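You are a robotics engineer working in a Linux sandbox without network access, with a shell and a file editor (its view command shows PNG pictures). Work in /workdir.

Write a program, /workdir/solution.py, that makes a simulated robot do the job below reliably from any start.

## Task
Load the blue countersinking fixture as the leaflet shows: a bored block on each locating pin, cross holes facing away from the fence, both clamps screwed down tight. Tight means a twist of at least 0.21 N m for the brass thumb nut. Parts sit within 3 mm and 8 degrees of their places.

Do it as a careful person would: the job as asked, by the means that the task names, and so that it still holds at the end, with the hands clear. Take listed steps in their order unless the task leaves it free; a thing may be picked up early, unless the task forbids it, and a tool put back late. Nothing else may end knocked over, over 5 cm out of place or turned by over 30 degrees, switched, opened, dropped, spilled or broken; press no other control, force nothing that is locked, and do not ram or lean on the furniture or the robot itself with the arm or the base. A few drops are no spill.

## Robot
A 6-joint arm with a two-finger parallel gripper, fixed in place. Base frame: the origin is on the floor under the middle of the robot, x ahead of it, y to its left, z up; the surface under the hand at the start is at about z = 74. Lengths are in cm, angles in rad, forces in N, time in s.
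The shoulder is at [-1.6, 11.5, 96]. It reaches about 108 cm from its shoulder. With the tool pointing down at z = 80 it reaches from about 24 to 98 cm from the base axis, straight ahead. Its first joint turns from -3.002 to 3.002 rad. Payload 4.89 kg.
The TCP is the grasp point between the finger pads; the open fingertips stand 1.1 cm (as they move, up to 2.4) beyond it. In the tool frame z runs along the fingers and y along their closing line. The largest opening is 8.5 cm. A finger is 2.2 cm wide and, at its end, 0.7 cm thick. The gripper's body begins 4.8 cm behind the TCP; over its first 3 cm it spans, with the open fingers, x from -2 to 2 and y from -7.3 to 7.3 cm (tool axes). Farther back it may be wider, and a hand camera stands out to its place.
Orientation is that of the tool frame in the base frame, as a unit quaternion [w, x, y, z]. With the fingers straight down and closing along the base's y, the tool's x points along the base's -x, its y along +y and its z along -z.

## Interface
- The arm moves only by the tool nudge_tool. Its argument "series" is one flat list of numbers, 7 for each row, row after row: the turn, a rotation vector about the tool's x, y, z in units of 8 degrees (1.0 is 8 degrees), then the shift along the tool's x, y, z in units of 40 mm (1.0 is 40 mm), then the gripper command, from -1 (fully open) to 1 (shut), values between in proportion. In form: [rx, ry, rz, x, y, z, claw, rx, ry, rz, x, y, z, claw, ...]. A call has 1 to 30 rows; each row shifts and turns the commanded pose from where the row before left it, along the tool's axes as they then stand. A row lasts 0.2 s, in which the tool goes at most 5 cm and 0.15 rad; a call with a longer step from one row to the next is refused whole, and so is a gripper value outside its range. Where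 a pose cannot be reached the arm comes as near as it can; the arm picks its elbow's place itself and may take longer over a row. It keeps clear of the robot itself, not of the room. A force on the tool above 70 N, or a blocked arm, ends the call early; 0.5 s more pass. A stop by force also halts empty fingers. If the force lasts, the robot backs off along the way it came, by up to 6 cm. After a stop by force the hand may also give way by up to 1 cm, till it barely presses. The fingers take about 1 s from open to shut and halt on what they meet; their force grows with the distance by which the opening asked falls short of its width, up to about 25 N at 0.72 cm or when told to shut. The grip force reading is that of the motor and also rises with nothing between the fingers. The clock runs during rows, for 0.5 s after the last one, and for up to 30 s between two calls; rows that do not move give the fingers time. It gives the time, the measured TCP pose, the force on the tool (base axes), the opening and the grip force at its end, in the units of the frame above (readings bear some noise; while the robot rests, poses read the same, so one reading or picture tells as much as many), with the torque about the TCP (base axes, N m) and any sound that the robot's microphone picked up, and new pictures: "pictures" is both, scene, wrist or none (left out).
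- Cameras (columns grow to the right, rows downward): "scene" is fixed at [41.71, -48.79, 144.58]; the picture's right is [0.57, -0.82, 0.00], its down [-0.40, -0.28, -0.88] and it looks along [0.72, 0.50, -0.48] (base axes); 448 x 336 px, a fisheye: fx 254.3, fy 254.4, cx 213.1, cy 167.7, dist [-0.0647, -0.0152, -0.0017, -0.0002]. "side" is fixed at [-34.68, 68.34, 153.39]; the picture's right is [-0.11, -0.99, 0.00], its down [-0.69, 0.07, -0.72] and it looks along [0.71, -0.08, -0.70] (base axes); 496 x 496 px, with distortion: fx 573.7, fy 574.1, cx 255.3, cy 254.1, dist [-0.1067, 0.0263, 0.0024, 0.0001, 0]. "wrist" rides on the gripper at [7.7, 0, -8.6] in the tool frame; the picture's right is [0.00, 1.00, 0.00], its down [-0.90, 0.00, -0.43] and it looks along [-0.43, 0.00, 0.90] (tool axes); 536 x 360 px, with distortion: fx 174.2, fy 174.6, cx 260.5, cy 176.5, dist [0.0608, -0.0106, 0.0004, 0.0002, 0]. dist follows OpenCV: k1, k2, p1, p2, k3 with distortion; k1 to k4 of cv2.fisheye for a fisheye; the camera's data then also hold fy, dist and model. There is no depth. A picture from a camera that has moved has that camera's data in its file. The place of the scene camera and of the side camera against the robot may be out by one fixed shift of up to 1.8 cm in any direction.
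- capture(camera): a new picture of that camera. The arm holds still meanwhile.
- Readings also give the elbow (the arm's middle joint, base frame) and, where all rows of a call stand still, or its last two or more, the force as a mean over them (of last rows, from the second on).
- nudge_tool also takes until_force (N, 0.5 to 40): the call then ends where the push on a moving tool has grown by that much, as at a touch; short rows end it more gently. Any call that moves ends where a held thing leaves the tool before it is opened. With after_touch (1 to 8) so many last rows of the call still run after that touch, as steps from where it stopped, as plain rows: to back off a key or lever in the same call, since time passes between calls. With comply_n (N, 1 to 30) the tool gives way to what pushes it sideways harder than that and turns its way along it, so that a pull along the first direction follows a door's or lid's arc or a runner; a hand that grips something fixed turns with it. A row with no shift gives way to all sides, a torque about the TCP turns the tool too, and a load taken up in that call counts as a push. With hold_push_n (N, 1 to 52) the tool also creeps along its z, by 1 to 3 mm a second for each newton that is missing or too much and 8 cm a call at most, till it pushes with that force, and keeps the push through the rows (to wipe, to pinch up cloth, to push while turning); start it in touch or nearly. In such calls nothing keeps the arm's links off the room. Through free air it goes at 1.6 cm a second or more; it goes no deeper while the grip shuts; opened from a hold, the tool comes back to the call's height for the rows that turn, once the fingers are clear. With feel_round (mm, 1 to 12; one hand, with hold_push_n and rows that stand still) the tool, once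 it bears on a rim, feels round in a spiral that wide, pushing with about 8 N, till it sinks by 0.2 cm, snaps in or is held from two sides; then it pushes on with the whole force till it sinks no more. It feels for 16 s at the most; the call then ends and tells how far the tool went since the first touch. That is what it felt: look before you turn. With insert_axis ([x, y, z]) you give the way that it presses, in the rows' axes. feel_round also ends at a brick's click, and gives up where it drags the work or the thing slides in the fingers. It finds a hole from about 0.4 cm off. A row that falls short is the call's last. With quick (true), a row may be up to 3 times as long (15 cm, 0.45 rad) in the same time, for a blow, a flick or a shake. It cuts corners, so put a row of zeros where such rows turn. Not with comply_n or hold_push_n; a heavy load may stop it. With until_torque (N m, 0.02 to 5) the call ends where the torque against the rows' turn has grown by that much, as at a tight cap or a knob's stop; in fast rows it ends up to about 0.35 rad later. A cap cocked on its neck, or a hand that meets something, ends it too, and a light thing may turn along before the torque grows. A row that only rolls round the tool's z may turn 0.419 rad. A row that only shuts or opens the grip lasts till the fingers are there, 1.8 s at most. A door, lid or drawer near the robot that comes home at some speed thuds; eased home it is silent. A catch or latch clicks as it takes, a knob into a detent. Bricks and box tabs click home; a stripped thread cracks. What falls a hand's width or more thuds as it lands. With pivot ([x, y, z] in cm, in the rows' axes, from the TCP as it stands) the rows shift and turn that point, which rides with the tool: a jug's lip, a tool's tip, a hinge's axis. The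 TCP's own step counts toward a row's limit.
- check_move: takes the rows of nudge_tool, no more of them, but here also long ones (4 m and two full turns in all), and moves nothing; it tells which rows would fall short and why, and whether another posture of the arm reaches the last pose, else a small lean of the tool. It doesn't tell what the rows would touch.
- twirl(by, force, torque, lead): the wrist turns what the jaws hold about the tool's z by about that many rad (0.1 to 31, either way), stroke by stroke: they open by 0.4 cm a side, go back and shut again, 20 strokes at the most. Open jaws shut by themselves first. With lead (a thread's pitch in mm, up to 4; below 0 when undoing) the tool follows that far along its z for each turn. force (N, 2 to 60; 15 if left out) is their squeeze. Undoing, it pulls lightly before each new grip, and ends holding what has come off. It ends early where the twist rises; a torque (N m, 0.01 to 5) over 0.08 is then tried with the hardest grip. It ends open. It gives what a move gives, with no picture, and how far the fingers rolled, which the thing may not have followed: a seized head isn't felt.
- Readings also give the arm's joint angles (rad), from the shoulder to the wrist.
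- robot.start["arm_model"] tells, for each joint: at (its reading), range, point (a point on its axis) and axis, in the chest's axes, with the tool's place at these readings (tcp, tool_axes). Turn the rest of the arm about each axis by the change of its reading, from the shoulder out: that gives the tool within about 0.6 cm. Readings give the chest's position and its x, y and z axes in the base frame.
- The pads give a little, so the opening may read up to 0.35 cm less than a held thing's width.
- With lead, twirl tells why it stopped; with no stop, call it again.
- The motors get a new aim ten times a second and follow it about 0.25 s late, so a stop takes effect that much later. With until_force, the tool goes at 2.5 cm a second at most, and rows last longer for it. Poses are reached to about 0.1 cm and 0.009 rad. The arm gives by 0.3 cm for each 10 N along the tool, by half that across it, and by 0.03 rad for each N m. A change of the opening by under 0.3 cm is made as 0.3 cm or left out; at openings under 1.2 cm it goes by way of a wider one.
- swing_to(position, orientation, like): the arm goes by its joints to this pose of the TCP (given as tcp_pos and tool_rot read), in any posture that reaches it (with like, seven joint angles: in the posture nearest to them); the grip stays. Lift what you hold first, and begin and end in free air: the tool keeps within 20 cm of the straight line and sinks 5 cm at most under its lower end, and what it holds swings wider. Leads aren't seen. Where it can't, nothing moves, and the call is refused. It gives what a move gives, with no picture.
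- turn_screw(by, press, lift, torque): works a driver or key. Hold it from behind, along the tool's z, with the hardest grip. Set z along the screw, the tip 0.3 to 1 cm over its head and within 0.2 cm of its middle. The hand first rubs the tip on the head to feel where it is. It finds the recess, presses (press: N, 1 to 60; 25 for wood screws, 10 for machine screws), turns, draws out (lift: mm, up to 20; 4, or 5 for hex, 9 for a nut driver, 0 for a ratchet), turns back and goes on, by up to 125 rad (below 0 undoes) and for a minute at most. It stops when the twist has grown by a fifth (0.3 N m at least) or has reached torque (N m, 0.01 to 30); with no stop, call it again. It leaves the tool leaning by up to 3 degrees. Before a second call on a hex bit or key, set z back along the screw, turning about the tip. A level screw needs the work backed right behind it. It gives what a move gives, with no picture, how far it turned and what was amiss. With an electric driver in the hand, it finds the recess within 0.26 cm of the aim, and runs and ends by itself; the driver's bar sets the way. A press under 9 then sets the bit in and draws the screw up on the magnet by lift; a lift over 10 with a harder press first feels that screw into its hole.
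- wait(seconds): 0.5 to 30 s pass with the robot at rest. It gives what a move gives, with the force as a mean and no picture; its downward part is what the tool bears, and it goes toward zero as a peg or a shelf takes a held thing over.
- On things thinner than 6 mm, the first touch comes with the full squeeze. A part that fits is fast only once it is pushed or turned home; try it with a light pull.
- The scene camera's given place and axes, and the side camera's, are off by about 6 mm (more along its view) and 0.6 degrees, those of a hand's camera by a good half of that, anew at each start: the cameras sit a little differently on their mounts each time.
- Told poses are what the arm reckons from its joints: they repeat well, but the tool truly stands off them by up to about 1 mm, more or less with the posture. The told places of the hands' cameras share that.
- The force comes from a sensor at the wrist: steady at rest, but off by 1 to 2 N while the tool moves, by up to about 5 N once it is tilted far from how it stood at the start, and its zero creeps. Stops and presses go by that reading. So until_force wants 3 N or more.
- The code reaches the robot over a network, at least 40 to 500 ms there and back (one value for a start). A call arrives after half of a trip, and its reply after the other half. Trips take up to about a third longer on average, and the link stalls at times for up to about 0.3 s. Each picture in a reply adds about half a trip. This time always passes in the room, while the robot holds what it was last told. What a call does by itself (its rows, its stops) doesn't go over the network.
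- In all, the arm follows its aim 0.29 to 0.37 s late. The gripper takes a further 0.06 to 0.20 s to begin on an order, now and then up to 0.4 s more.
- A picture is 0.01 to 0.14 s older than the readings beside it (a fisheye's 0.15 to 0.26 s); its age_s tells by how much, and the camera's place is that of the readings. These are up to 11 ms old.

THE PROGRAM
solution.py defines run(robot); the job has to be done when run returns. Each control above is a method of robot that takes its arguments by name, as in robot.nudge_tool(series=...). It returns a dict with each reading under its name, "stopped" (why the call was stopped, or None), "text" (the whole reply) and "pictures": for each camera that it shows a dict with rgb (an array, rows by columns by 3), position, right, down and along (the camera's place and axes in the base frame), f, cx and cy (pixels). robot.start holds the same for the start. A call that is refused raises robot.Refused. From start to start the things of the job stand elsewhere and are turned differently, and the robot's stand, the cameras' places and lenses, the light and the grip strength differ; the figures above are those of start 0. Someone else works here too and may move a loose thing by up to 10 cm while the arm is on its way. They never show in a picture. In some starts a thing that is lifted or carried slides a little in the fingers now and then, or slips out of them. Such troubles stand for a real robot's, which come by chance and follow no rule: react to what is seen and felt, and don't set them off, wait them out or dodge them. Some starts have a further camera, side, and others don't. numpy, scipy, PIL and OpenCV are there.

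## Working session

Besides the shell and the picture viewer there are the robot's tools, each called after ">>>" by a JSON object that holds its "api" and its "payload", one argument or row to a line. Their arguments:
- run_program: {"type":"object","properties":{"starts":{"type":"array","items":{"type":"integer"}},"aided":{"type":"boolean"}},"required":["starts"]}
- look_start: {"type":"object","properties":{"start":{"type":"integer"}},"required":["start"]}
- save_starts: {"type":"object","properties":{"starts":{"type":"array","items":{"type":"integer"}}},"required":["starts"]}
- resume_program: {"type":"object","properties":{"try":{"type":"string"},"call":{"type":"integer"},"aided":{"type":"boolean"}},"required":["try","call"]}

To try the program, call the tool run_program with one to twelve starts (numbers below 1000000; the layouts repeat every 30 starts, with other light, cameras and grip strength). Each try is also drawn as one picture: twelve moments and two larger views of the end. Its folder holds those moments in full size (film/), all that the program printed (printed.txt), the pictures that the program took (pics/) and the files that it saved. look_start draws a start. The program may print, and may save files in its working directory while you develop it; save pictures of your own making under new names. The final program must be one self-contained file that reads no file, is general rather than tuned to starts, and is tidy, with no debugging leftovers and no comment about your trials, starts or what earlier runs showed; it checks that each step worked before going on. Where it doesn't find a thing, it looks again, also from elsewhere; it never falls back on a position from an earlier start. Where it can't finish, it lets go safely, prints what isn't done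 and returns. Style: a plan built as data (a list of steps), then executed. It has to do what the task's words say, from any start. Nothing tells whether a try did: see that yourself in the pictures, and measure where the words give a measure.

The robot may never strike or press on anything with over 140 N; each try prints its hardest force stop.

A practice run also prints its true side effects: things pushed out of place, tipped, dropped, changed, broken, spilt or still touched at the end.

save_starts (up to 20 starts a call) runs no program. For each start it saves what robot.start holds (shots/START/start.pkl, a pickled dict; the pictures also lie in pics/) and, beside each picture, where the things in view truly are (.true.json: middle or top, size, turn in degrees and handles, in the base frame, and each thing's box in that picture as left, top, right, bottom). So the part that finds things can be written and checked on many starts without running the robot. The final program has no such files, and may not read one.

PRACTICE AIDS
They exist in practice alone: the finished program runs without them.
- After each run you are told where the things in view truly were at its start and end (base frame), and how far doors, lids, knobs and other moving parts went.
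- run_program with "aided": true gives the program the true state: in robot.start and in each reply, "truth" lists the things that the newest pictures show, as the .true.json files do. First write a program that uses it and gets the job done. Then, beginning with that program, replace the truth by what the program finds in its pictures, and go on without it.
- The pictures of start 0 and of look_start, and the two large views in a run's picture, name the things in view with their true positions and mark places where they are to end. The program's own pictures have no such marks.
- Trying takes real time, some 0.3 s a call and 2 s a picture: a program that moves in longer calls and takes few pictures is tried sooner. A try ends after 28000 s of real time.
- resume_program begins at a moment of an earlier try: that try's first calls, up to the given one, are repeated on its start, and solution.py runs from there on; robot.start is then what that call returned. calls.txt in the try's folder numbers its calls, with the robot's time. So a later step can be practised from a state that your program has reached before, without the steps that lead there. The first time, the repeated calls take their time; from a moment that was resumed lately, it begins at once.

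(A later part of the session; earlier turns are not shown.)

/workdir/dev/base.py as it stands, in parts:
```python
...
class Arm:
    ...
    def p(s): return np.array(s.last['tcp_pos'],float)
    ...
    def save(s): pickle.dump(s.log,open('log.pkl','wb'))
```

View /workdir/tmp/m.png

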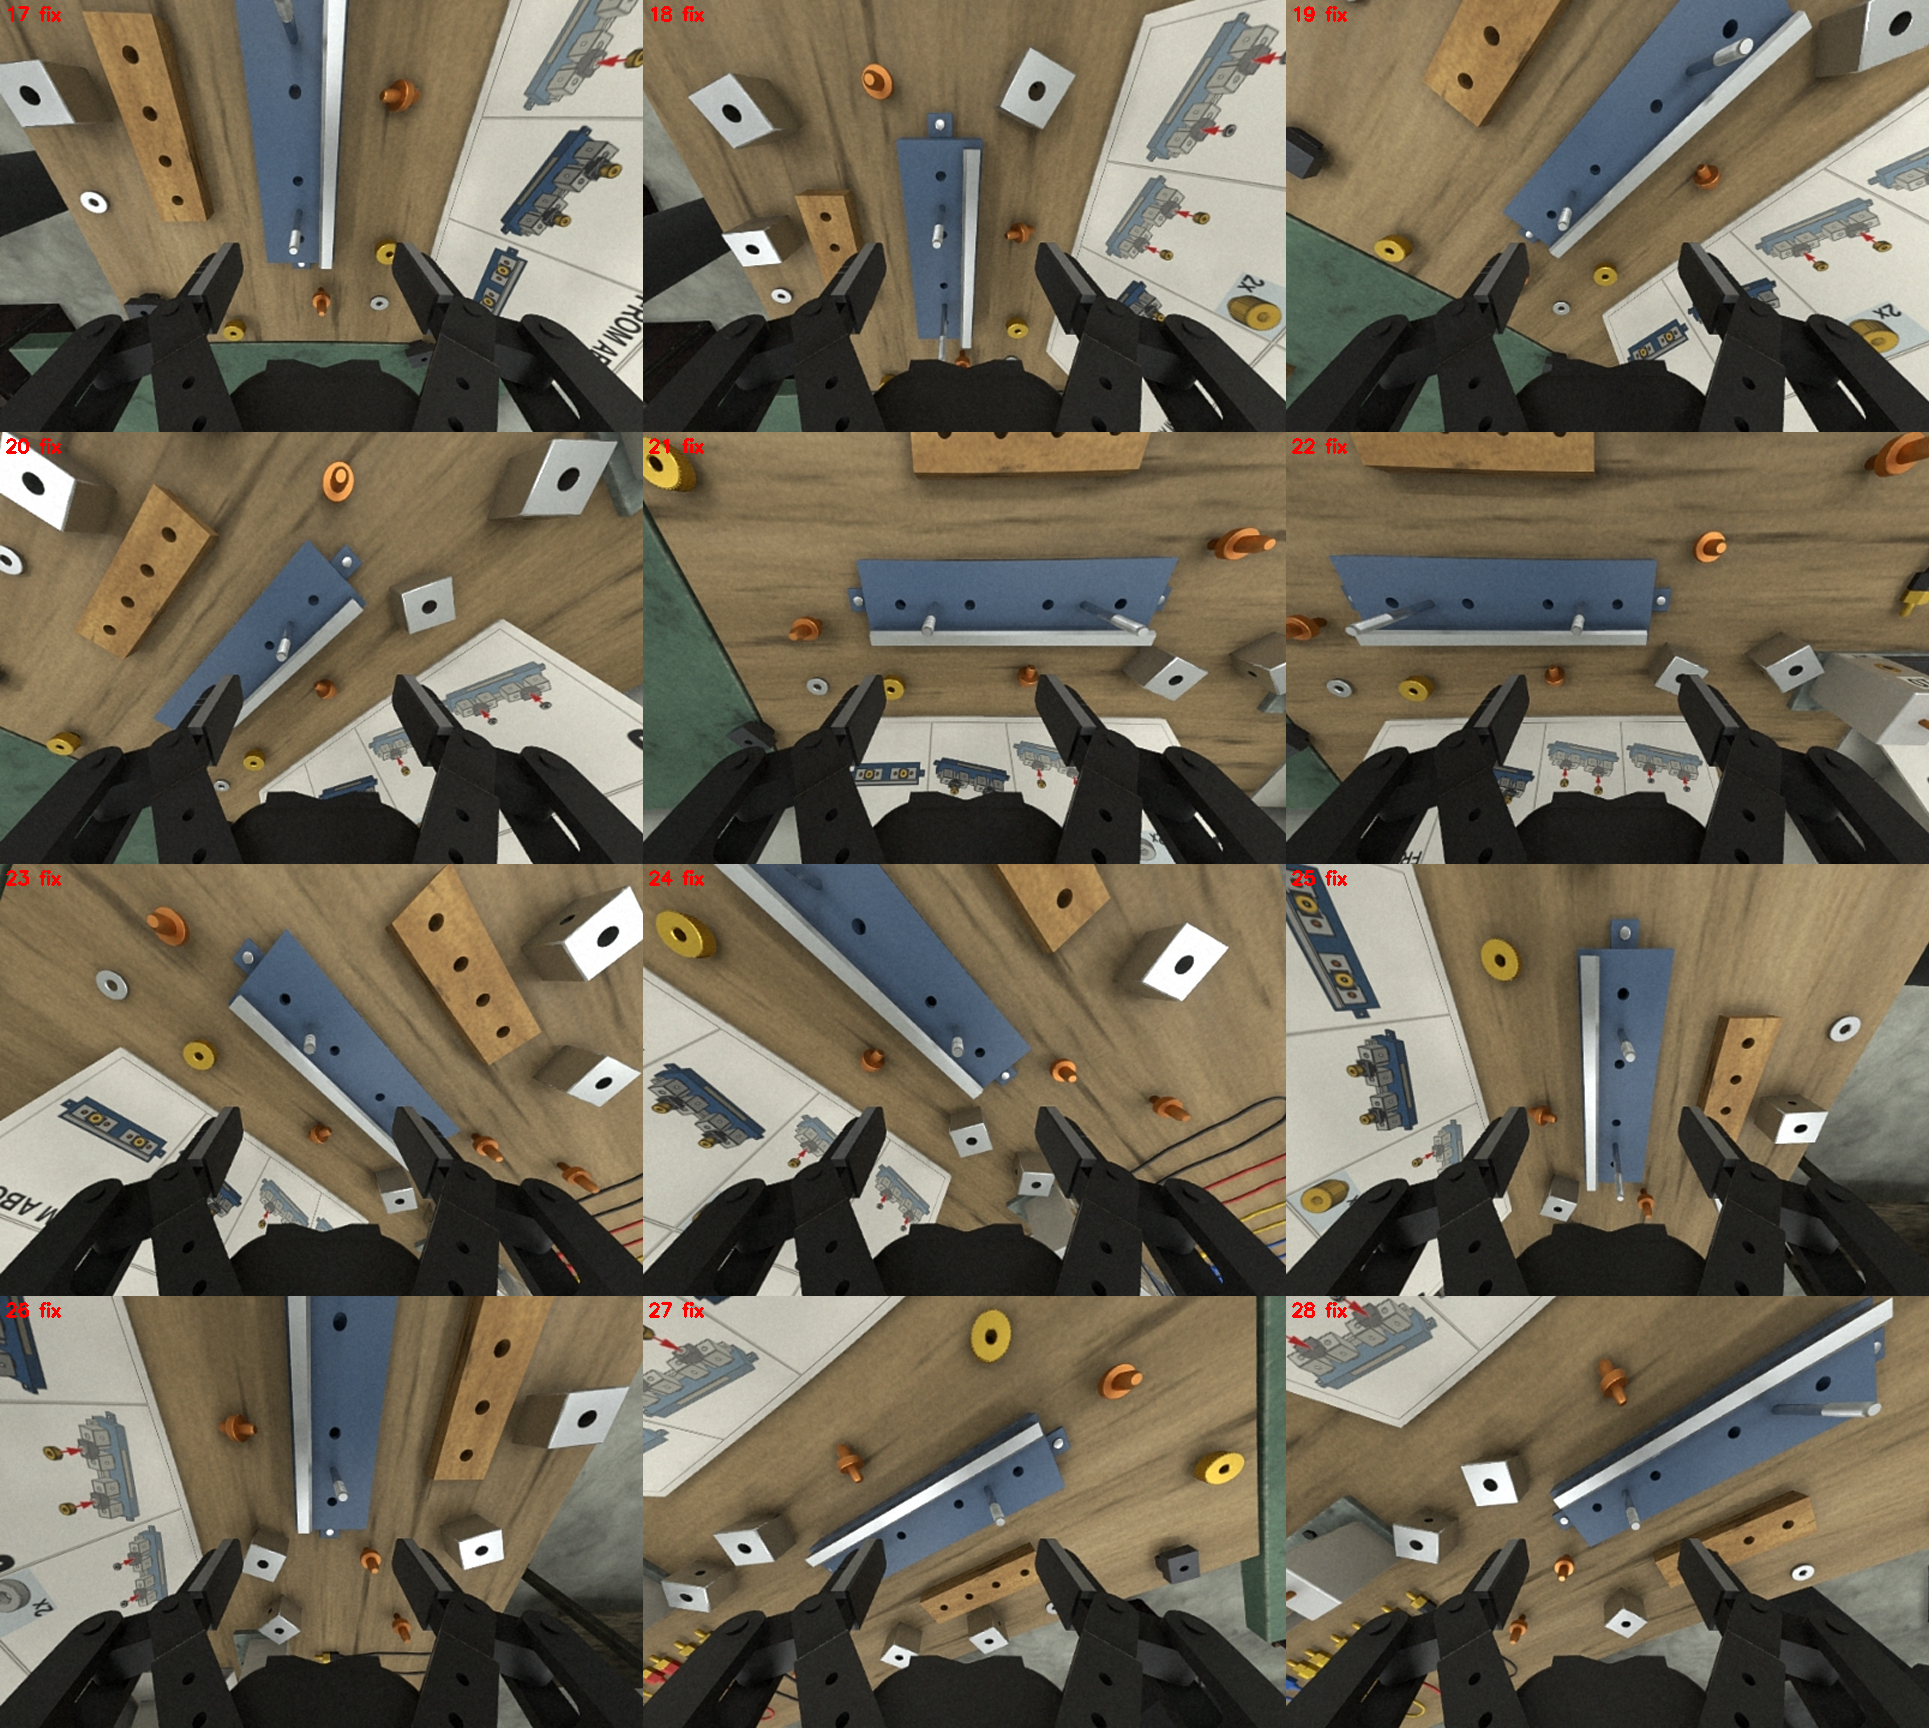

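```bash
cd /workdir; cat > dev/cam.py <<'E'
import numpy as np, cv2, pickle
from scipy.spatial.transform import Rotation as Rot
from scipy.ndimage import map_coordinates
from scipy.optimize import least_squares
from base import q2R
NOM=Rot.from_matrix(np.array([[0,1,0],[-0.9,0,-0.43],[-0.43,0,0.9]]).T).as_matrix()
class V:
    def __init__(s,d):
        s.d=d; s.rgb=d['rgb']; s.C0=Rot.from_matrix(np.c_[d['right'],d['down'],d['along']]).as_matrix(); s.p0=np.array(d['position'],float)
        s.K=np.array([[d['f'],0,d['cx']],[0,d['fy'],d['cy']],[0,0,1]]); s.dist=np.array(d['dist'],float)
        s.set(np.zeros(6))
    def set(s,x,usetcp=False):
        s.C=s.C0@Rot.from_rotvec(x[3:6]).as_matrix()
        s.p=s.p0+s.C0@x[:3]
        if usetcp: s.p=np.array(s.d['last']['tcp_pos'])+s.C0@(x[:3]+NOM.T@[7.7,0,-8.7])
    def proj(s,P):
        Q=(np.asarray(P,float)-s.p)@s.C
        x=Q[...,0]/Q[...,2]; y=Q[...,1]/Q[...,2]; r=x*x+y*y
        k1,k2,p1,p2,k3=s.dist
        g=1+r*(k1+r*(k2+r*k3))
        return np.stack([s.K[0,0]*(x*g+2*p1*x*y+p2*(r+2*x*x))+s.K[0,2], s.K[1,1]*(y*g+p1*(r+2*y*y)+2*p2*x*y)+s.K[1,2]],-1)
    def ray(s,uv):
        n=cv2.undistortPointsIter(np.asarray(uv,float).reshape(-1,1,2),s.K,s.dist,None,None,(3,30,1e-9)).reshape(-1,2)
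        return np.c_[n,np.ones(len(n))]@s.C.T
    def hit(s,uv,z):
        d=s.ray(uv); return s.p+d*((z-s.p[2])/d[:,2])[:,None]
    def rect(s,c,half,res,yaw=0):
        hx,hy=(half,half) if np.isscalar(half) else half
        X,Y=np.meshgrid(np.arange(-hx,hx+1e-6,res),np.arange(hy,-hy-1e-6,-res))
        cs,sn=np.cos(yaw),np.sin(yaw)
        P=np.stack([c[0]+cs*X-sn*Y,c[1]+sn*X+cs*Y,np.full_like(X,c[2])],-1)
        uv=s.proj(P).astype(np.float32)
        return cv2.remap(s.rgb,uv[...,0],uv[...,1],cv2.INTER_CUBIC),P
def load(f): return [V(d) for d in pickle.load(open(f,'rb'))]
E
python3 - <<'E'
import sys; sys.path.insert(0,'/workdir/dev')
from cam import *
L=load('/workdir/runs/004_start0/log.pkl')
# hand-picked holes in pictures 21, 22
a=(np.array([[900,604],[970,605],[1048,605],[1120,604]])-[643,432])/1.2
b=(np.array([[1391,603],[1467,604],[1548,604],[1617,604]])-[1286,432])/1.2
def tri(vs,uvs):
    A=0;B=0
    for v,uv in zip(vs,uvs):
        d=v.ray(uv)[0]; d/=np.linalg.norm(d); M=np.eye(3)-np.outer(d,d); A=A+M;B=B+M@v.p
    return np.linalg.solve(A,B)
for i in range(4): print(tri([L[21],L[22]],[a[i],b[i]]))
print(tri([L[21],L[22]],[(np.array([928,628])-[643,432])/1.2,(np.array([1352,632])-[1286,432])/1.2]))
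print(tri([L[21],L[22]],[(np.array([1142,631])-[643,432])/1.2,(np.array([1577,628])-[1286,432])/1.2]))
E
```

```text
[46.81251673 56.06259963 76.54593938]
[41.99951437 60.90125965 76.6011461 ]
[36.63167238 66.2883142  76.44498641]
[31.84167976 71.05711979 76.38176959]
[44.27453342 58.50978451 83.4201276 ]
[34.13975374 68.67035783 83.20566919]
```

```bash
cd /workdir; cat > dev/ba0.py <<'E'
import sys; sys.path.insert(0,'/workdir/dev')
from cam import *
np.set_printoptions(precision=3,suppress=True,linewidth=150)
L=load('/workdir/runs/004_start0/log.pkl')[17:]+load('/workdir/runs/003_start0/log.pkl')
pts=[[46.8,56.06,76.5,.42],[42,60.9,76.5,.42],[36.63,66.29,76.5,.42],[31.84,71.06,76.5,.42]]
pts+=[[24.0,88.9,77.6,.6],[17.2,63.7,77.6,.6],[23.7,52,77.6,.6],[32.7,81.7,77.6,.6],[56.5,62.1,75.7,.42],[51.8,37.3,75.7,.42],[40.6,33.1,76,.45]]
pts=np.array(pts); P=pts[:,:3].copy(); rad=pts[:,3]
def circle(v,c,r,search):
    if ((c-v.p)@v.C[:,2])<3: return
    uv=v.proj(c)
    if not(12<uv[0]<524 and 12<uv[1]<348): return
    d=c-v.p
    if np.linalg.norm(d)>28 or -d[2]/np.linalg.norm(d)<0.55: return
    res=0.04
    im,G=v.rect(c,search+2*r,res); g=im.astype(np.float32).mean(2)
    n=int(1.6*r/res); y,x=np.mgrid[-n:n+1,-n:n+1]*res; q=np.hypot(x,y)
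    T=(q>r).astype(np.float32)
    m=cv2.matchTemplate(g,T,cv2.TM_CCOEFF_NORMED); _,s,_,l=cv2.minMaxLoc(m)
    if s<0.8: return
    c=G[l[1]+n,l[0]+n].copy()
    gray=v.rgb.astype(np.float32).mean(2)
    for it in range(3):
        th=np.arange(32)/32*2*np.pi; U=np.c_[np.cos(th),np.sin(th),0*th]; rr=np.linspace(0.5*r,1.5*r,41)
        uv=v.proj(c+U[:,None]*rr[None,:,None]); I=map_coordinates(gray,[uv[...,1],uv[...,0]],order=3)
        D=np.maximum(np.diff(I,axis=1),0)**2; e=(D*(rr[1:]+rr[:-1])/2).sum(1)/D.sum(1)
        A=np.c_[U[:,:2],np.ones(32)]; x=np.linalg.lstsq(A,e,rcond=None)[0]; c[:2]+=x[:2]
    if np.std(e-A@x)>0.035: return
    return v.proj(c),x[2]
for usetcp in (False,True):
  x=np.zeros(6)
  for search in (0.9,0.3):
    obs=[]
    for i,v in enumerate(L):
        v.set(x,usetcp)
        for j in range(len(P)):
            o=circle(v,P[j],rad[j],search)
            if o is not None: obs.append((i,j,*o))
    def f(z):
        for v in L: v.set(z[:6],usetcp)
        Q=z[6:].reshape(-1,3)
        return np.r_[np.concatenate([L[i].proj(Q[j])-uv for i,j,uv,r in obs]),(Q-pts[:,:3]).ravel()*0.01]
    s=least_squares(f,np.r_[x,P.ravel()],loss='soft_l1',f_scale=0.5); x=s.x[:6]; P=s.x[6:].reshape(-1,3)
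    r=f(s.x)[:2*len(obs)]
    print(usetcp,len(obs),'rms',r.std(),'med',np.median(abs(r)),NOM@x[:3],np.degrees(x[3:]))
  for j in range(len(P)): print(P[j],P[j]-pts[j,:3],sum(o[1]==j for o in obs),np.median([o[3] for o in obs if o[1]==j]).round(3))
  print(np.linalg.norm(np.diff(P[:4],axis=0),axis=1))
  if not usetcp: np.save('/workdir/tmp/x0.npy',x); np.save('/workdir/tmp/P0.npy',P)
E
python3 dev/ba0.py
```

```text
False 64 rms 0.15530800572985684 med 0.08861234736811952 [-0.448 -0.225  0.143] [-0.041 -0.015  0.134]
False 63 rms 0.15267767652063763 med 0.08901989576666836 [-0.448 -0.225  0.142] [-0.044 -0.016  0.134]
[47.297 56.224 76.244] [ 0.497  0.164 -0.256] 5 0.5
[42.485 61.053 76.267] [ 0.485  0.153 -0.233] 10 0.507
[37.125 66.416 76.27 ] [ 0.495  0.126 -0.23 ] 11 0.505
[32.318 71.242 76.246] [ 0.478  0.182 -0.254] 8 0.509
[24.138 88.743 77.76 ] [ 0.138 -0.157  0.16 ] 2 0.625
[17.314 63.646 77.674] [ 0.114 -0.054  0.074] 3 0.631
[23.768 52.004 77.693] [0.068 0.004 0.093] 3 0.636
[32.815 81.701 77.669] [0.115 0.001 0.069] 8 0.623
[56.585 62.045 75.706] [ 0.085 -0.055  0.006] 8 0.429
[51.84  37.322 75.689] [ 0.04   0.022 -0.011] 2 0.43
[40.65  33.103 76.101] [0.05  0.003 0.101] 3 0.449
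[6.818 7.581 6.812]
True 61 rms 0.14137846430685447 med 0.08159253433558433 [-0.472 -0.205  0.209] [-0.016 -0.028  0.091]
True 63 rms 0.13820781436963908 med 0.07511287787438903 [-0.453 -0.19   0.207] [-0.072 -0.062  0.093]
[47.224 56.268 76.16 ] [ 0.424  0.208 -0.34 ] 5 0.5
[42.419 61.095 76.184] [ 0.419  0.195 -0.316] 10 0.507
[37.051 66.459 76.179] [ 0.421  0.169 -0.321] 11 0.505
[32.24  71.281 76.171] [ 0.4    0.221 -0.329] 8 0.509
[23.99  89.028 77.434] [-0.01   0.128 -0.166] 2 0.634
[17.253 63.662 77.62 ] [ 0.053 -0.038  0.02 ] 3 0.629
[23.676 52.035 77.628] [-0.024  0.035  0.028] 3 0.635
[32.734 81.738 77.584] [ 0.034  0.038 -0.016] 8 0.624
[56.513 62.092 75.62 ] [ 0.013 -0.008 -0.08 ] 8 0.429
[51.736 37.312 75.704] [-0.064  0.012  0.004] 2 0.428
[40.593 33.128 76.032] [-0.007  0.028  0.032] 3 0.449
[6.811 7.589 6.812]
```

```bash
cd /workdir; cat > dev/meas.py <<'E'
import sys; sys.path.insert(0,'/workdir/dev')
from cam import *
np.set_printoptions(precision=3,suppress=True,linewidth=150)
A=load('/workdir/runs/003_start0/log.pkl'); B=load('/workdir/runs/004_start0/log.pkl')
x=np.r_[NOM.T@[-0.453,-0.19,0.207],np.radians([-0.072,-0.062,0.093])]
for v in A+B: v.set(x,True)
F=np.array([39.735,63.777,76.2]); fy=np.arctan2(56.268-71.281,47.224-32.24)
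def plane(v,c,e1,e2,h1,h2,res,grid=1.0):
    X,Y=np.meshgrid(np.arange(-h1,h1+1e-6,res),np.arange(h2,-h2-1e-6,-res))
    P=np.array(c)+X[...,None]*e1+Y[...,None]*e2
    uv=v.proj(P).astype(np.float32)
    im=cv2.remap(v.rgb[:,:,::-1],uv[...,0],uv[...,1],cv2.INTER_CUBIC)
    im=(255*(im/255.)**0.7).astype(np.uint8)
    for a in np.arange(-int(h1),h1,grid):
        for b in np.arange(-int(h2),h2,grid):
            cv2.circle(im,(int(round((a+h1)/res)),int(round((h2-b)/res))),1 if (a or b) else 3,(0,0,255) if a%1==0 and b%1==0 else (0,255,0),-1)
    return im
ez=np.array([0,0,1.])
def side(v,c,h1,h2,res,grid=0.5):
    d=np.array(c)-v.p; e=np.cross(d,ez); e/=np.linalg.norm(e)
    return plane(v,c,e,ez,h1,h2,res,grid)
ex=np.array([np.cos(fy),np.sin(fy),0]); ey=np.cross(ez,ex)
if __name__=='__main__':
    r1=np.vstack([plane(B[21],F,ex,ey,17,6,0.025),plane(B[22],F+[0,0,1.6],ex,ey,17,6,0.025)])
    r2=np.hstack([side(A[15],[23.3,73.3,76],2,2.5,0.0125),side(A[15],[10.8,77.8,76],2,2.5,0.0125),side(A[14],[51.8,37.3,75],2,2.5,0.0125),side(A[13],[40.6,33.1,75],2,2.5,0.0125)])
    r2=cv2.copyMakeBorder(r2,0,0,0,r1.shape[1]-r2.shape[1],0)
    cv2.imwrite('/workdir/tmp/m.png',np.vstack([r1,r2]))
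E
python3 dev/meas.py
```

```text
(no output)
```

View /workdir/tmp/m.png

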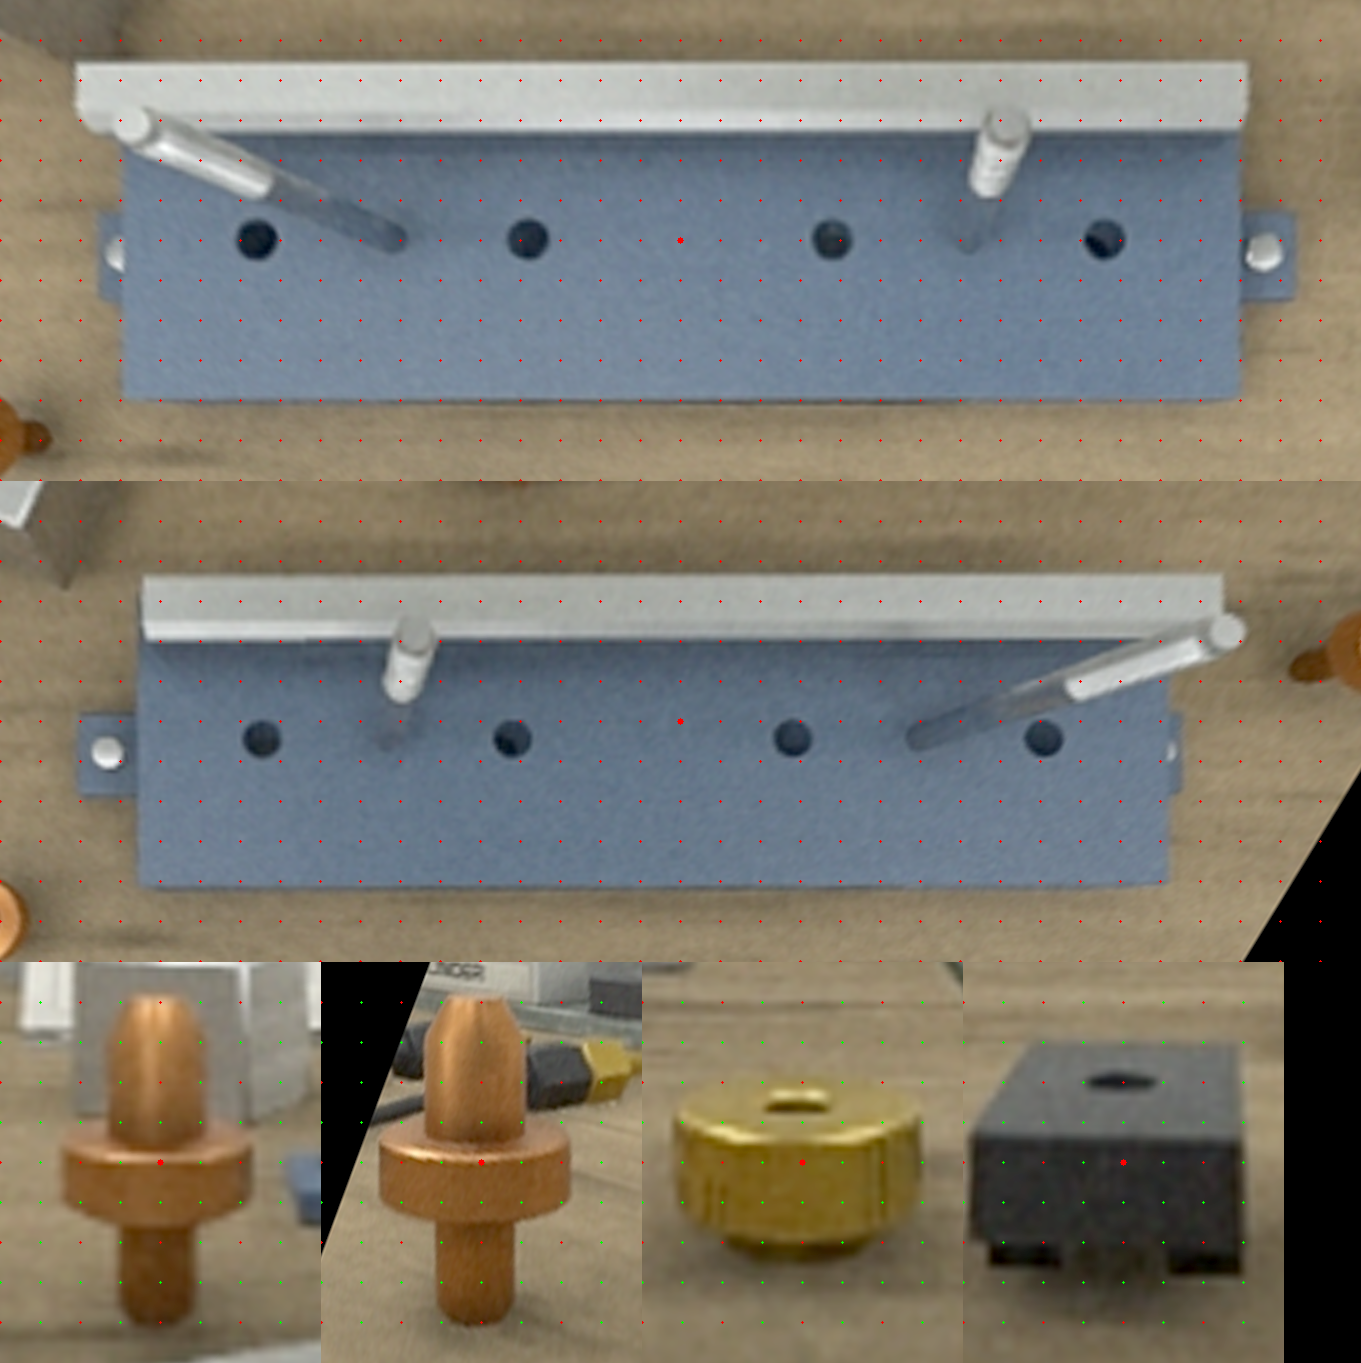

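```bash
cd /workdir; cat > tmp/m2.py <<'E'
import sys; sys.path.insert(0,'/workdir/dev')
from meas import *
r=[side(A[17],F+ex*7.2+[0,0,4],2,5,0.02),side(A[17],F-ex*7.2+[0,0,4],2,5,0.02),side(A[9],F+ex*7.2+[0,0,4],2,5,0.02),side(B[28],F+ex*7.2+[0,0,4],2,5,0.02),side(A[10],F-ex*7.2+[0,0,4],2,5,0.02),side(B[22],F+ex*7.2+[0,0,4],2,5,0.02)]
r1=np.hstack(r)
cy=np.radians(41); e1=np.array([np.cos(cy),np.sin(cy),0]); e2=np.cross(ez,e1)
c=np.array([40.6,33.1,75])
r2=np.hstack([plane(A[9],F+ex*13.5,ey,ez,4.5,3,0.02,0.5),plane(A[12],c+e2*1.5,e1,ez,3,3,0.02,0.5),plane(A[14],c+e2*1.5,e1,ez,3,3,0.02,0.5)])
by=np.radians(-22); e1=np.array([np.cos(by),np.sin(by),0]); e2=np.cross(ez,e1); c=np.array([17.25,63.66,75.8])
r3=np.hstack([plane(A[6],c-e2*2.1,e1,ez,3,3,0.02,0.5),plane(A[12],c-e2*2.1,e1,ez,3,3,0.02,0.5),plane(A[12],[28.8,43.1,74.5],e1,e2,3,3,0.02,0.5),plane(A[15],c+[0,0,1.8],e1,e2,3,3,0.02,0.5)])
W=max(x.shape[1] for x in (r1,r2,r3))
cv2.imwrite('/workdir/tmp/m.png',np.vstack([cv2.copyMakeBorder(x,0,0,0,W-x.shape[1],0) for x in (r1,r2,r3)]))
E
python3 tmp/m2.py
```

```text
(no output)
```

View /workdir/tmp/m.png

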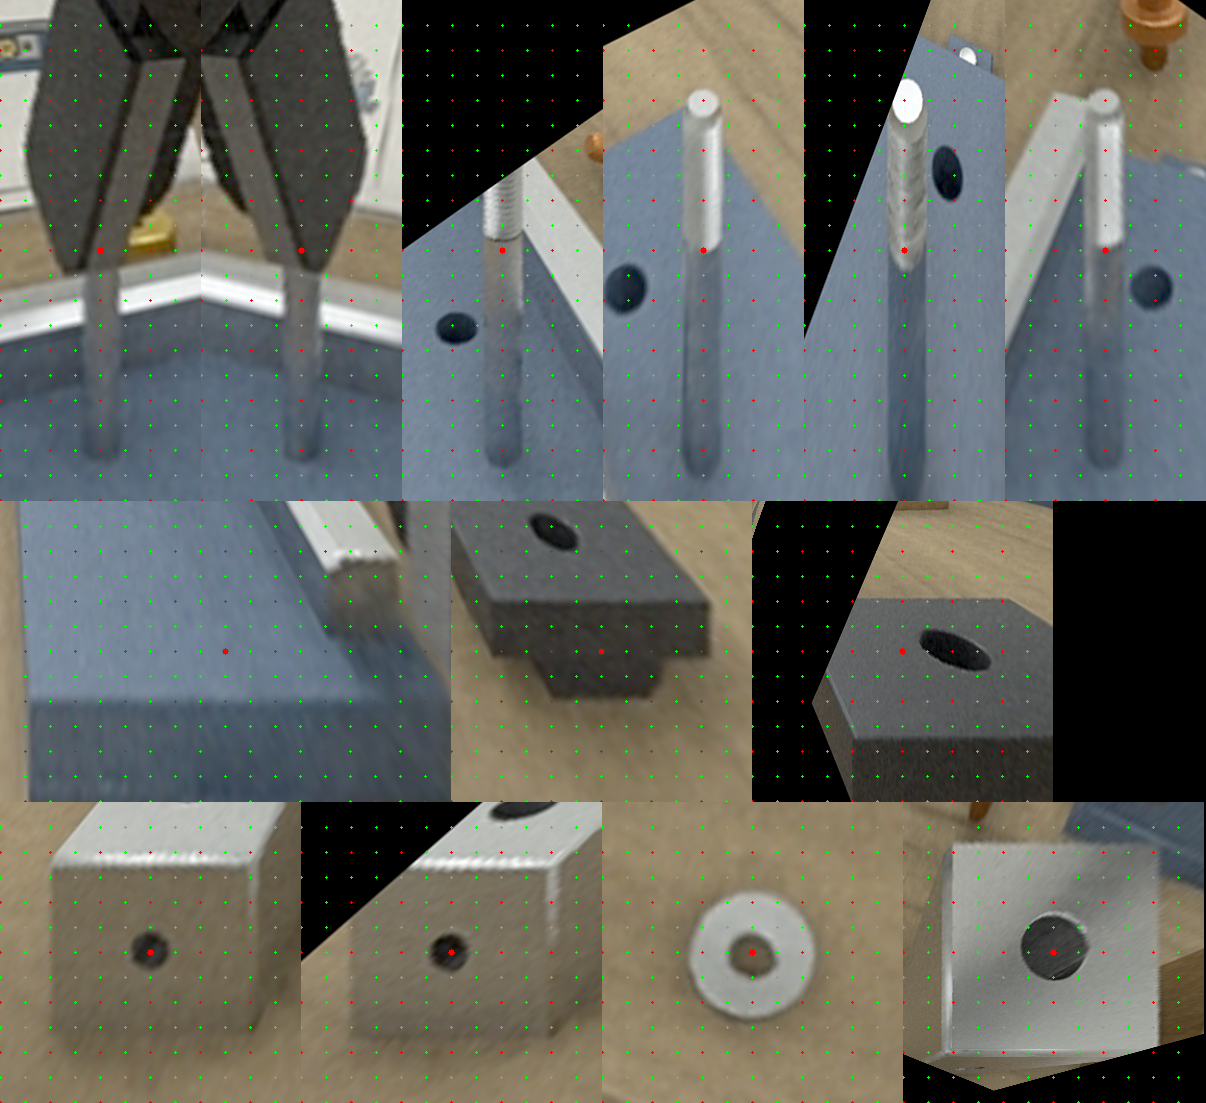

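```bash
cd /workdir; python3 - <<'E'
import json,pickle,glob,numpy as np
TT={}
for s in range(40):
    d=pickle.load(open(f'shots/{s}/start.pkl','rb'))
    T={}
    for f in glob.glob(f'shots/{s}/pics/*.true.json'):
        for t in json.load(open(f))['things']:
            if t['name'].split()[-1] in ('pin','block','clamp','washer','nut'): T[(t['name'],tuple(t['centre']))]=t
    TT[s]=T
    ax=np.array(d['arm_model']['point'][0])[:2]
    rr=sorted([(round(float(np.linalg.norm(np.array(c[:2])-ax)),1),n.split()[-1]) for n,c in T])
    print(s,ax,len(T),rr[0],rr[-4:], 'same' if s>=30 and set(T)==set(TT[s-30]) else '')
print(d['arm_model'])
E
```

```text
0 [6. 0.] 14 (47.9, 'clamp') [(81.9, 'pin'), (86.0, 'block'), (88.2, 'clamp'), (90.7, 'block')] 
1 [6. 0.] 14 (51.6, 'washer') [(81.7, 'pin'), (84.4, 'block'), (87.3, 'block'), (90.6, 'block')] 
2 [6. 0.] 14 (59.9, 'washer') [(85.4, 'pin'), (90.8, 'block'), (98.2, 'pin'), (99.2, 'block')] 
3 [6. 0.] 14 (59.7, 'clamp') [(90.2, 'washer'), (91.1, 'block'), (95.0, 'pin'), (100.5, 'block')] 
4 [6. 0.] 14 (59.4, 'block') [(87.3, 'pin'), (87.8, 'washer'), (89.3, 'block'), (91.2, 'pin')] 
5 [6. 0.] 14 (59.3, 'clamp') [(80.5, 'nut'), (86.0, 'block'), (92.9, 'nut'), (96.0, 'block')] 
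6 [6. 0.] 14 (49.8, 'block') [(82.1, 'washer'), (83.2, 'pin'), (87.3, 'nut'), (88.3, 'clamp')] 
7 [6. 0.] 14 (48.0, 'washer') [(78.4, 'washer'), (81.9, 'clamp'), (83.6, 'nut'), (85.3, 'block')] 
8 [6. 0.] 14 (50.2, 'pin') [(80.7, 'pin'), (85.0, 'block'), (87.1, 'pin'), (88.7, 'block')] 
9 [6. 0.] 14 (54.9, 'block') [(85.8, 'block'), (86.5, 'pin'), (88.2, 'pin'), (91.2, 'block')] 
10 [6. 0.] 14 (58.1, 'washer') [(86.0, 'pin'), (87.0, 'pin'), (91.7, 'block'), (96.2, 'pin')] 
11 [6. 0.] 13 (52.4, 'pin') [(76.3, 'clamp'), (78.3, 'nut'), (84.8, 'nut'), (90.6, 'pin')] 
12 [6. 0.] 14 (43.5, 'pin') [(81.9, 'clamp'), (83.1, 'block'), (87.9, 'block'), (97.6, 'pin')] 
13 [6. 0.] 14 (48.5, 'washer') [(83.5, 'block'), (85.5, 'block'), (88.4, 'pin'), (88.8, 'pin')] 
14 [6. 0.] 14 (47.2, 'washer') [(80.2, 'clamp'), (86.7, 'nut'), (86.9, 'block'), (94.2, 'block')] 
15 [6. 0.] 14 (60.4, 'washer') [(88.9, 'pin'), (89.5, 'block'), (90.4, 'pin'), (93.7, 'block')] 
16 [6. 0.] 14 (46.3, 'washer') [(84.3, 'nut'), (84.9, 'block'), (85.7, 'clamp'), (91.9, 'block')] 
17 [6. 0.] 14 (50.2, 'nut') [(82.5, 'washer'), (84.8, 'block'), (87.2, 'block'), (87.5, 'pin')] 
18 [6. 0.] 14 (52.6, 'washer') [(83.0, 'clamp'), (83.9, 'nut'), (88.4, 'pin'), (94.1, 'block')] 
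19 [6. 0.] 14 (48.5, 'nut') [(74.3, 'pin'), (79.8, 'block'), (81.6, 'block'), (84.1, 'clamp')] 
20 [6. 0.] 14 (45.1, 'nut') [(81.1, 'nut'), (81.4, 'clamp'), (86.3, 'pin'), (93.1, 'block')] 
21 [6. 0.] 14 (59.2, 'clamp') [(88.0, 'pin'), (93.0, 'washer'), (94.7, 'pin'), (97.7, 'block')] 
22 [6. 0.] 14 (53.2, 'clamp') [(85.0, 'pin'), (89.0, 'washer'), (92.5, 'pin'), (93.4, 'block')] 
23 [6. 0.] 14 (48.0, 'block') [(80.5, 'washer'), (83.5, 'nut'), (86.1, 'pin'), (86.9, 'clamp')] 
24 [6. 0.] 14 (45.6, 'washer') [(80.4, 'pin'), (81.4, 'block'), (82.3, 'washer'), (84.7, 'pin')] 
25 [6. 0.] 14 (48.4, 'pin') [(75.9, 'nut'), (78.9, 'clamp'), (85.4, 'block'), (86.8, 'block')] 
26 [6. 0.] 14 (59.2, 'washer') [(91.3, 'clamp'), (93.3, 'block'), (96.1, 'pin'), (96.8, 'pin')] 
27 [6. 0.] 14 (54.7, 'washer') [(81.0, 'nut'), (82.3, 'block'), (88.0, 'pin'), (89.5, 'block')] 
28 [6. 0.] 14 (46.3, 'washer') [(80.0, 'block'), (85.1, 'block'), (86.6, 'block'), (87.3, 'pin')] 
29 [6. 0.] 14 (51.9, 'clamp') [(91.6, 'pin'), (91.8, 'pin'), (92.5, 'block'), (92.9, 'block')] 
30 [6. 0.] 14 (47.9, 'clamp') [(81.9, 'pin'), (86.0, 'block'), (88.2, 'clamp'), (90.7, 'block')] same
31 [6. 0.] 14 (51.6, 'washer') [(81.7, 'pin'), (84.4, 'block'), (87.3, 'block'), (90.6, 'block')] same
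32 [6. 0.] 14 (59.9, 'washer') [(85.4, 'pin'), (90.8, 'block'), (98.2, 'pin'), (99.2, 'block')] same
33 [6. 0.] 14 (59.7, 'clamp') [(90.2, 'washer'), (91.1, 'block'), (95.0, 'pin'), (100.5, 'block')] same
34 [6. 0.] 14 (59.4, 'nut') [(87.2, 'pin'), (87.8, 'washer'), (89.3, 'block'), (91.2, 'pin')] 
35 [6. 0.] 14 (59.3, 'clamp') [(80.5, 'nut'), (86.0, 'block'), (92.9, 'nut'), (96.1, 'block')] 
36 [6. 0.] 14 (49.8, 'block') [(82.1, 'washer'), (83.2, 'pin'), (87.3, 'nut'), (88.3, 'clamp')] 
37 [6. 0.] 14 (48.0, 'washer') [(78.4, 'washer'), (81.9, 'clamp'), (83.6, 'nut'), (85.3, 'block')] same
38 [6. 0.] 14 (50.2, 'pin') [(80.7, 'pin'), (85.0, 'block'), (87.1, 'pin'), (88.7, 'block')] same
39 [6. 0.] 14 (54.9, 'block') [(85.8, 'block'), (86.5, 'pin'), (88.2, 'pin'), (91.2, 'block')] same
{'at': [1.32523, 0.03072, 0.0, 1.83609, 1.86715, 1.57062, 1.32523], 'range': [[-2.96706, 2.96706], [-1.65806, 1.95477], [0.0, 0.0], [0.03491, 2.86234], [-1.15192, 4.76475], [-2.96706, 2.96706], [-3.05433, 3.05433]], 'point': [[6.0, 0.0, 0.0], [-7.39, 3.36, 0.0], [-7.39, 3.36, 0.0], [5.64, 1.44, 42.48], [14.75, 37.81, 31.05], [2.44, 40.89, 31.05], [4.87, 50.6, 21.05]], 'axis': [[0.0, 0.0, 1.0], [-0.97, 0.2431, 0.0], [0.0, 0.0, 0.0], [-0.97, 0.2431, 0.0], [0.97, -0.2431, 0.0], [-0.2431, -0.97, -0.0004], [0.0, 0.0004, -1.0]], 'slides': [False, False, False, False, False, False, False], 'tcp': [4.87, 50.6, 6.85], 'tool_axes': [[-1.0, 0.0, 0.0], [0.0, 1.0, 0.0004], [0.0, 0.0004, -1.0]]}
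```

```bash
cd /workdir; cat > dev/base2.py <<'E'
import numpy as np, cv2, pickle, math
from scipy.spatial.transform import Rotation as Rot
np.set_printoptions(precision=2,suppress=True,linewidth=160)
def q2R(q): return Rot.from_quat([q[1],q[2],q[3],q[0]]).as_matrix()
def down(yaw,tilt=0.0):
    return Rot.from_euler('z',yaw).as_matrix()@Rot.from_euler('y',-tilt).as_matrix()@np.diag([-1.,1,-1])
def tip(w): return -3.305+math.sqrt(5.715**2-(w/2-0.65)**2)
class Arm:
    def __init__(s,robot):
        s.r=robot; s.last=robot.start; s.grip=-1.0; s.log=[]; s.sync()
        if s.last['width']<8: s.grip=1.0 if s.last['finger_force']>5 else 1-s.last['width']/4.25
    def sync(s):
        s.ap,s.aR=s.p,s.R
        y=s.aR[:,1]; s.yaw=math.atan2(-y[0],y[1]); s.tilt=math.asin(s.aR[:,2]@[math.cos(s.yaw),math.sin(s.yaw),0])
    @property
    def p(s): return np.array(s.last['tcp_pos'],float)
    @property
    def R(s): return q2R(s.last['tool_rot'])
    def go(s,p=None,yaw=None,tilt=None,step=4.0,w=None,show='',pad=0,**kw):
        p=s.ap if p is None else np.array(p,float); yaw=s.yaw if yaw is None else yaw; tilt=s.tilt if tilt is None else tilt
        if w is not None: s.grip=1-w/4.25
        n=max(1,math.ceil(max(np.linalg.norm(p-s.ap)/step,math.hypot(yaw-s.yaw,tilt-s.tilt)/0.13)))
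        p0=s.ap; P=[(s.ap,s.aR)]+[(s.ap+(p-s.ap)*k/n,down(s.yaw+(yaw-s.yaw)*k/n,s.tilt+(tilt-s.tilt)*k/n)) for k in range(1,n+1)]
        rows=[list(Rot.from_matrix(Ra.T@Rb).as_rotvec()/np.radians(8))+list(Ra.T@(pb-pa)/4)+[s.grip] for (pa,Ra),(pb,Rb) in zip(P,P[1:])]+[[0]*6+[s.grip]]*pad
        s.ap,s.aR,s.yaw,s.tilt=p,P[-1][1],yaw,tilt
        for i in range(0,len(rows),30):
            s.last=s.r.nudge_tool(series=[float(v) for r in rows[i:i+30] for v in r],**kw)
            if s.last['stopped']:
                d=p-p0
                if np.linalg.norm(d)>0: s.ap=p0+d*((s.p-p0)@d)/(d@d)
                break
        if show or s.last['stopped']: print(show,p,'err',s.p-p,'t',s.last['t'],'F',s.last['force'],'T',s.last['torque'],'w',s.last['width'],s.last['finger_force'],(s.last['stopped'] or '')[:60],s.last.get('sound',''))
        return s.last
    def snap(s,tag='',cam='wrist'):
        r=s.r.capture(camera=cam)
        d=dict(r['pictures'][cam]); d.update(tag=tag,truth=r.get('truth'),last={k:v for k,v in s.last.items() if k!='pictures'})
        s.log.append(d); return r
    def save(s): pickle.dump(s.log,open('log.pkl','wb'))
E
cat dev/base2.py > solution.py; cat >> solution.py <<'E'
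F=np.array([39.735,63.777,0]); fy=np.arctan2(56.268-71.281,47.224-32.24)
ex=np.array([np.cos(fy),np.sin(fy),0]); ey=np.array([-np.sin(fy),np.cos(fy),0]); ez=np.array([0,0,1.])
def run(robot):
    a=Arm(robot)
    try: job(a)
    finally: a.save()
def job(a):
    def pick(c,yaw,zt,w,wo,tag):
        c=np.array([*c,0.])
        a.go(c+ez*90,yaw,0,w=wo)
        a.go(c+ez*(zt+tip(w)),step=3,show='at '+tag); a.snap('pre '+tag)
        a.go(w=0,show='shut'); 
        a.go(c+ez*90,step=3,show='up'); a.snap('held '+tag)
    def put(c,yaw,z0,z1,w,wo,tag,force=6):
        a.go(c+ez*90,yaw,0)
        a.go(c+ez*(z0+0.4+tip(w)),step=3,show='over '+tag); a.snap('over '+tag)
        r=a.go(c+ez*(z1-0.2+tip(w)),step=0.15,until_force=force,show='in')
        if a.p[2]>z1+tip(w)+0.3:
            r=a.go(pad=4,hold_push_n=8,feel_round=4,show='feel'); print(r['text']); 
            a.ap=a.p
            r=a.go(np.r_[a.ap[:2],z1-0.2+tip(w)],step=0.15,until_force=force,show='in')
        a.snap('in '+tag)
        if wo: 
            a.go(w=wo,show='open'); a.go(np.r_[a.ap[:2],90],step=3)
    y45=np.radians(45)
    for c,h,err in (((55.9,51.2),10.6,0),((23.3,73.3),3.8,0.12),((10.8,77.8),-3.8,0.25)):
        pick(c,y45,76.27,1.2,3.5,'pin')
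        put(F+ex*h+ey*err,fy,78.47,76.87,1.2,2.5,'pin')
    # lying pin
    c=np.array([43.7,72.7,0]); a.go(c+ez*90,y45,0,w=4.5); a.go(c+ez*81); a.snap('lying')
    print([t for t in a.log[-1]['truth'] if 'pin' in t['name']])
    a.go(c+ez*90)
    for c,yb,h in (((23.7,52),51,10.6),((17.25,63.66),-22,3.8),((32.73,81.73),-160,-3.8)):
        yb=np.radians(yb); yaw=yb; tgt=fy
        if abs((yaw-0.9+np.pi)%(2*np.pi)-np.pi)>1.8: yaw+=np.pi; tgt+=np.pi
        pick(c,yaw,75.9,4.2,6,'block')
        put(F+ex*h,tgt,80.5,78.7,4.2,5.5,'block')
    pick((40.6,33.1),np.radians(41),74.9,3.0,5,'clamp')
    put(F+ex*7.2,fy,83.3,80.5,3.0,4.3,'clamp')
    pick((28.8,43.1),y45,74.06,2.5,4.5,'washer')
    put(F+ex*7.2,fy,83.26,81.66,2.5,3.8,'washer')
    pick((51.76,37.31),y45,74.55,3.0,5,'nut')
    put(F+ex*7.2,0.8,83.75,83.5,3.0,0,'nut')
    for k in range(4):
        r=a.r.twirl(by=31,force=15,torque=0.3,lead=1.25); print(r['text']); a.last=r; a.snap('twirl')
        if r['stopped']: break
    a.sync(); a.go(w=5); a.go(np.r_[a.ap[:2],92]); a.snap('end'); print(a.log[-1]['truth'])
E
```

```text
(no output)
```

>>> {"api": "run_program", "payload": {
  "starts": [0],
  "aided": true
}}

```text
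start 0: the program ran to its end; ended at 245 s after 134 calls; force stops 0; side effects: cs nut1 on the floor; picture: runs/005_start0/film.png
truly, at the start (base frame, cm): locating pin middle [55.9, 51.2, 76.0], turned -109.0 degrees; bored steel block middle [24.0, 88.9, 75.8], turned 87.0 degrees; locating pin middle [23.3, 73.3, 76.0], turned -13.0 degrees; bored steel block middle [17.2, 63.7, 75.8], turned -22.0 degrees; locating pin middle [43.7, 72.7, 75.2], turned -41.0 degrees; bored steel block middle [23.7, 52.0, 75.8], turned 51.0 degrees; locating pin middle [10.8, 77.8, 76.0], turned 125.0 degrees; bored steel block middle [32.7, 81.7, 75.8], turned -160.0 degrees; bridge clamp middle [75.6, 54.1, 75.0], turned -108.0 degrees; thick washer middle [63.5, 55.7, 74.2], turned 41.0 degrees; bridge clamp middle [40.6, 33.1, 75.0], turned 41.0 degrees; thick washer middle [28.8, 43.1, 74.2], turned -170.0 degrees; brass thumb nut middle [56.5, 62.1, 74.8], turned 36.0 degrees; brass thumb nut middle [51.8, 37.3, 74.8], turned -20.0 degrees; locating pin stand middle [30.9, 54.9, 75.0], turned -45.0 degrees
truly, at the end (base frame, cm): locating pin middle [47.2, 56.3, 76.7], turned 162.0 degrees; bored steel block middle [24.0, 88.9, 75.8], turned 87.0 degrees; locating pin middle [42.5, 61.1, 76.7], turned -102.0 degrees; bored steel block middle [42.4, 61.1, 78.8], turned -46.0 degrees; locating pin middle [43.7, 72.7, 75.2], turned -41.0 degrees; bored steel block middle [47.2, 56.2, 78.8], turned -46.0 degrees; locating pin middle [37.1, 66.5, 76.7], turned 34.0 degrees; bored steel block middle [37.1, 66.5, 78.8], turned -45.0 degrees; bridge clamp middle [75.6, 54.1, 75.0], turned -108.0 degrees; thick washer middle [63.5, 55.7, 74.2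], turned 41.0 degrees; bridge clamp middle [44.8, 58.6, 80.8], turned -46.0 degrees; thick washer middle [44.8, 58.8, 82.0], turned 97.0 degrees; brass thumb nut middle [56.5, 62.1, 74.8], turned 36.0 degrees; brass thumb nut middle [24.2, -8.1, 0.8], turned 64.0 degrees; locating pin stand middle [30.9, 54.9, 75.0], turned -45.0 degrees; fixture leaflet middle [56.8, 83.2, 87.3], turned -45.0 degrees
 0.0]
width: 0.0
finger_force: 19.4
joint angles: [0.792, 0.637, 0.0, 1.484, 2.135, 1.567, -0.508]
elbow: [23.22, 18.51, 130.18]
chest position: [0.02, -0.01, 96.0]
chest axes: [[1.0, 0.0, 0.0], [0.0, 1.0, 0.0], [0.0, 0.0, 1.0]]
heard: thud, thud, thud
fingers rolled: 2.618
strokes: 2
stopped: the grip shut on nothing
[{'name': 'locating pin', 'centre': [47.2, 56.3, 76.7], 'size': [2.4, 2.4, 4.0], 'yaw': 162.0, 'tilt': 0, 'foot_top_z': [74.7, 78.7]}, {'name': 'bored steel block', 'centre': [24.0, 88.9, 75.8], 'size': [4.2, 4.2, 3.6], 'yaw': 87.0, 'tilt': 0, 'foot_top_z': [74.0, 77.6]}, {'name': 'locating pin', 'centre': [42.5, 61.1, 76.7], 'size': [2.4, 2.4, 4.0], 'yaw': -102.0, 'tilt': 0, 'foot_top_z': [74.7, 78.7]}, {'name': 'bored steel block', 'centre': [42.4, 61.1, 78.8], 'size': [4.2, 4.2, 3.6], 'yaw': -46.0, 'tilt': 0, 'foot_top_z': [77.0, 80.6]}, {'name': 'locating pin', 'centre': [43.7, 72.7, 75.2], 'size': [2.4, 2.4, 4.0], 'yaw': -41.0, 'tilt': 114, 'foot_top_z': [73.1, 77.3]}, {'name': 'bored steel block', 'centre': [47.2, 56.2, 78.8], 'size': [4.2, 4.2, 3.6], 'yaw': -46.0, 'tilt': 0, 'foot_top_z': [77.0, 80.6]}, {'name': 'locating pin', 'centre': [37.1, 66.5, 76.7], 'size': [2.4, 2.4, 4.0], 'yaw': 34.0, 'tilt': 0, 'foot_top_z': [74.7, 78.7]}, {'name': 'bored steel block', 'centre': [37.1, 66.5, 78.8], 'size': [4.2, 4.2, 3.6], 'yaw': -45.0, 'tilt': 0, 'foot_top_z':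 [77.0, 80.6]}, {'name': 'bridge clamp', 'centre': [75.6, 54.1, 75.0], 'size': [4.4, 3.0, 2.0], 'yaw': -108.0, 'tilt': 0, 'foot_top_z': [74.0, 76.0]}, {'name': 'thick washer', 'centre': [63.5, 55.7, 74.2], 'size': [2.5, 2.5, 0.5], 'yaw': 41.0, 'tilt': 0, 'foot_top_z': [74.0, 74.5]}, {'name': 'bridge clamp', 'centre': [44.8, 58.6, 80.8], 'size': [4.4, 3.0, 2.0], 'yaw': -46.0, 'tilt': 0, 'foot_top_z': [79.8, 81.8]}, {'name': 'thick washer', 'centre': [44.8, 58.8, 82.0], 'size': [2.5, 2.5, 0.5], 'yaw': 97.0, 'tilt': 0, 'foot_top_z': [81.8, 82.3]}, {'name': 'brass thumb nut', 'centre': [56.5, 62.1, 74.8], 'size': [3.0, 3.0, 1.7], 'yaw': 36.0, 'tilt': 0, 'foot_top_z': [74.0, 75.7]}, {'name': 'brass thumb nut', 'centre': [24.2, -8.1, 0.8], 'size': [3.0, 3.0, 1.7], 'yaw': 64.0, 'tilt': 0, 'foot_top_z': [0.0, 1.7]}, {'name': 'locating pin stand', 'centre': [30.9, 54.9, 75.0], 'size': [16.8, 4.8, 2.0], 'yaw': -45.0, 'tilt': 0, 'foot_top_z': [74.0, 76.0]}, {'name': 'fixture leaflet', 'centre': [56.8, 83.2, 87.3], 'size': [42.0, 19.3, 26.5], 'yaw': -45.0, 'tilt': 0, 'foot_top_z': [74.0, 100.5]}]
```

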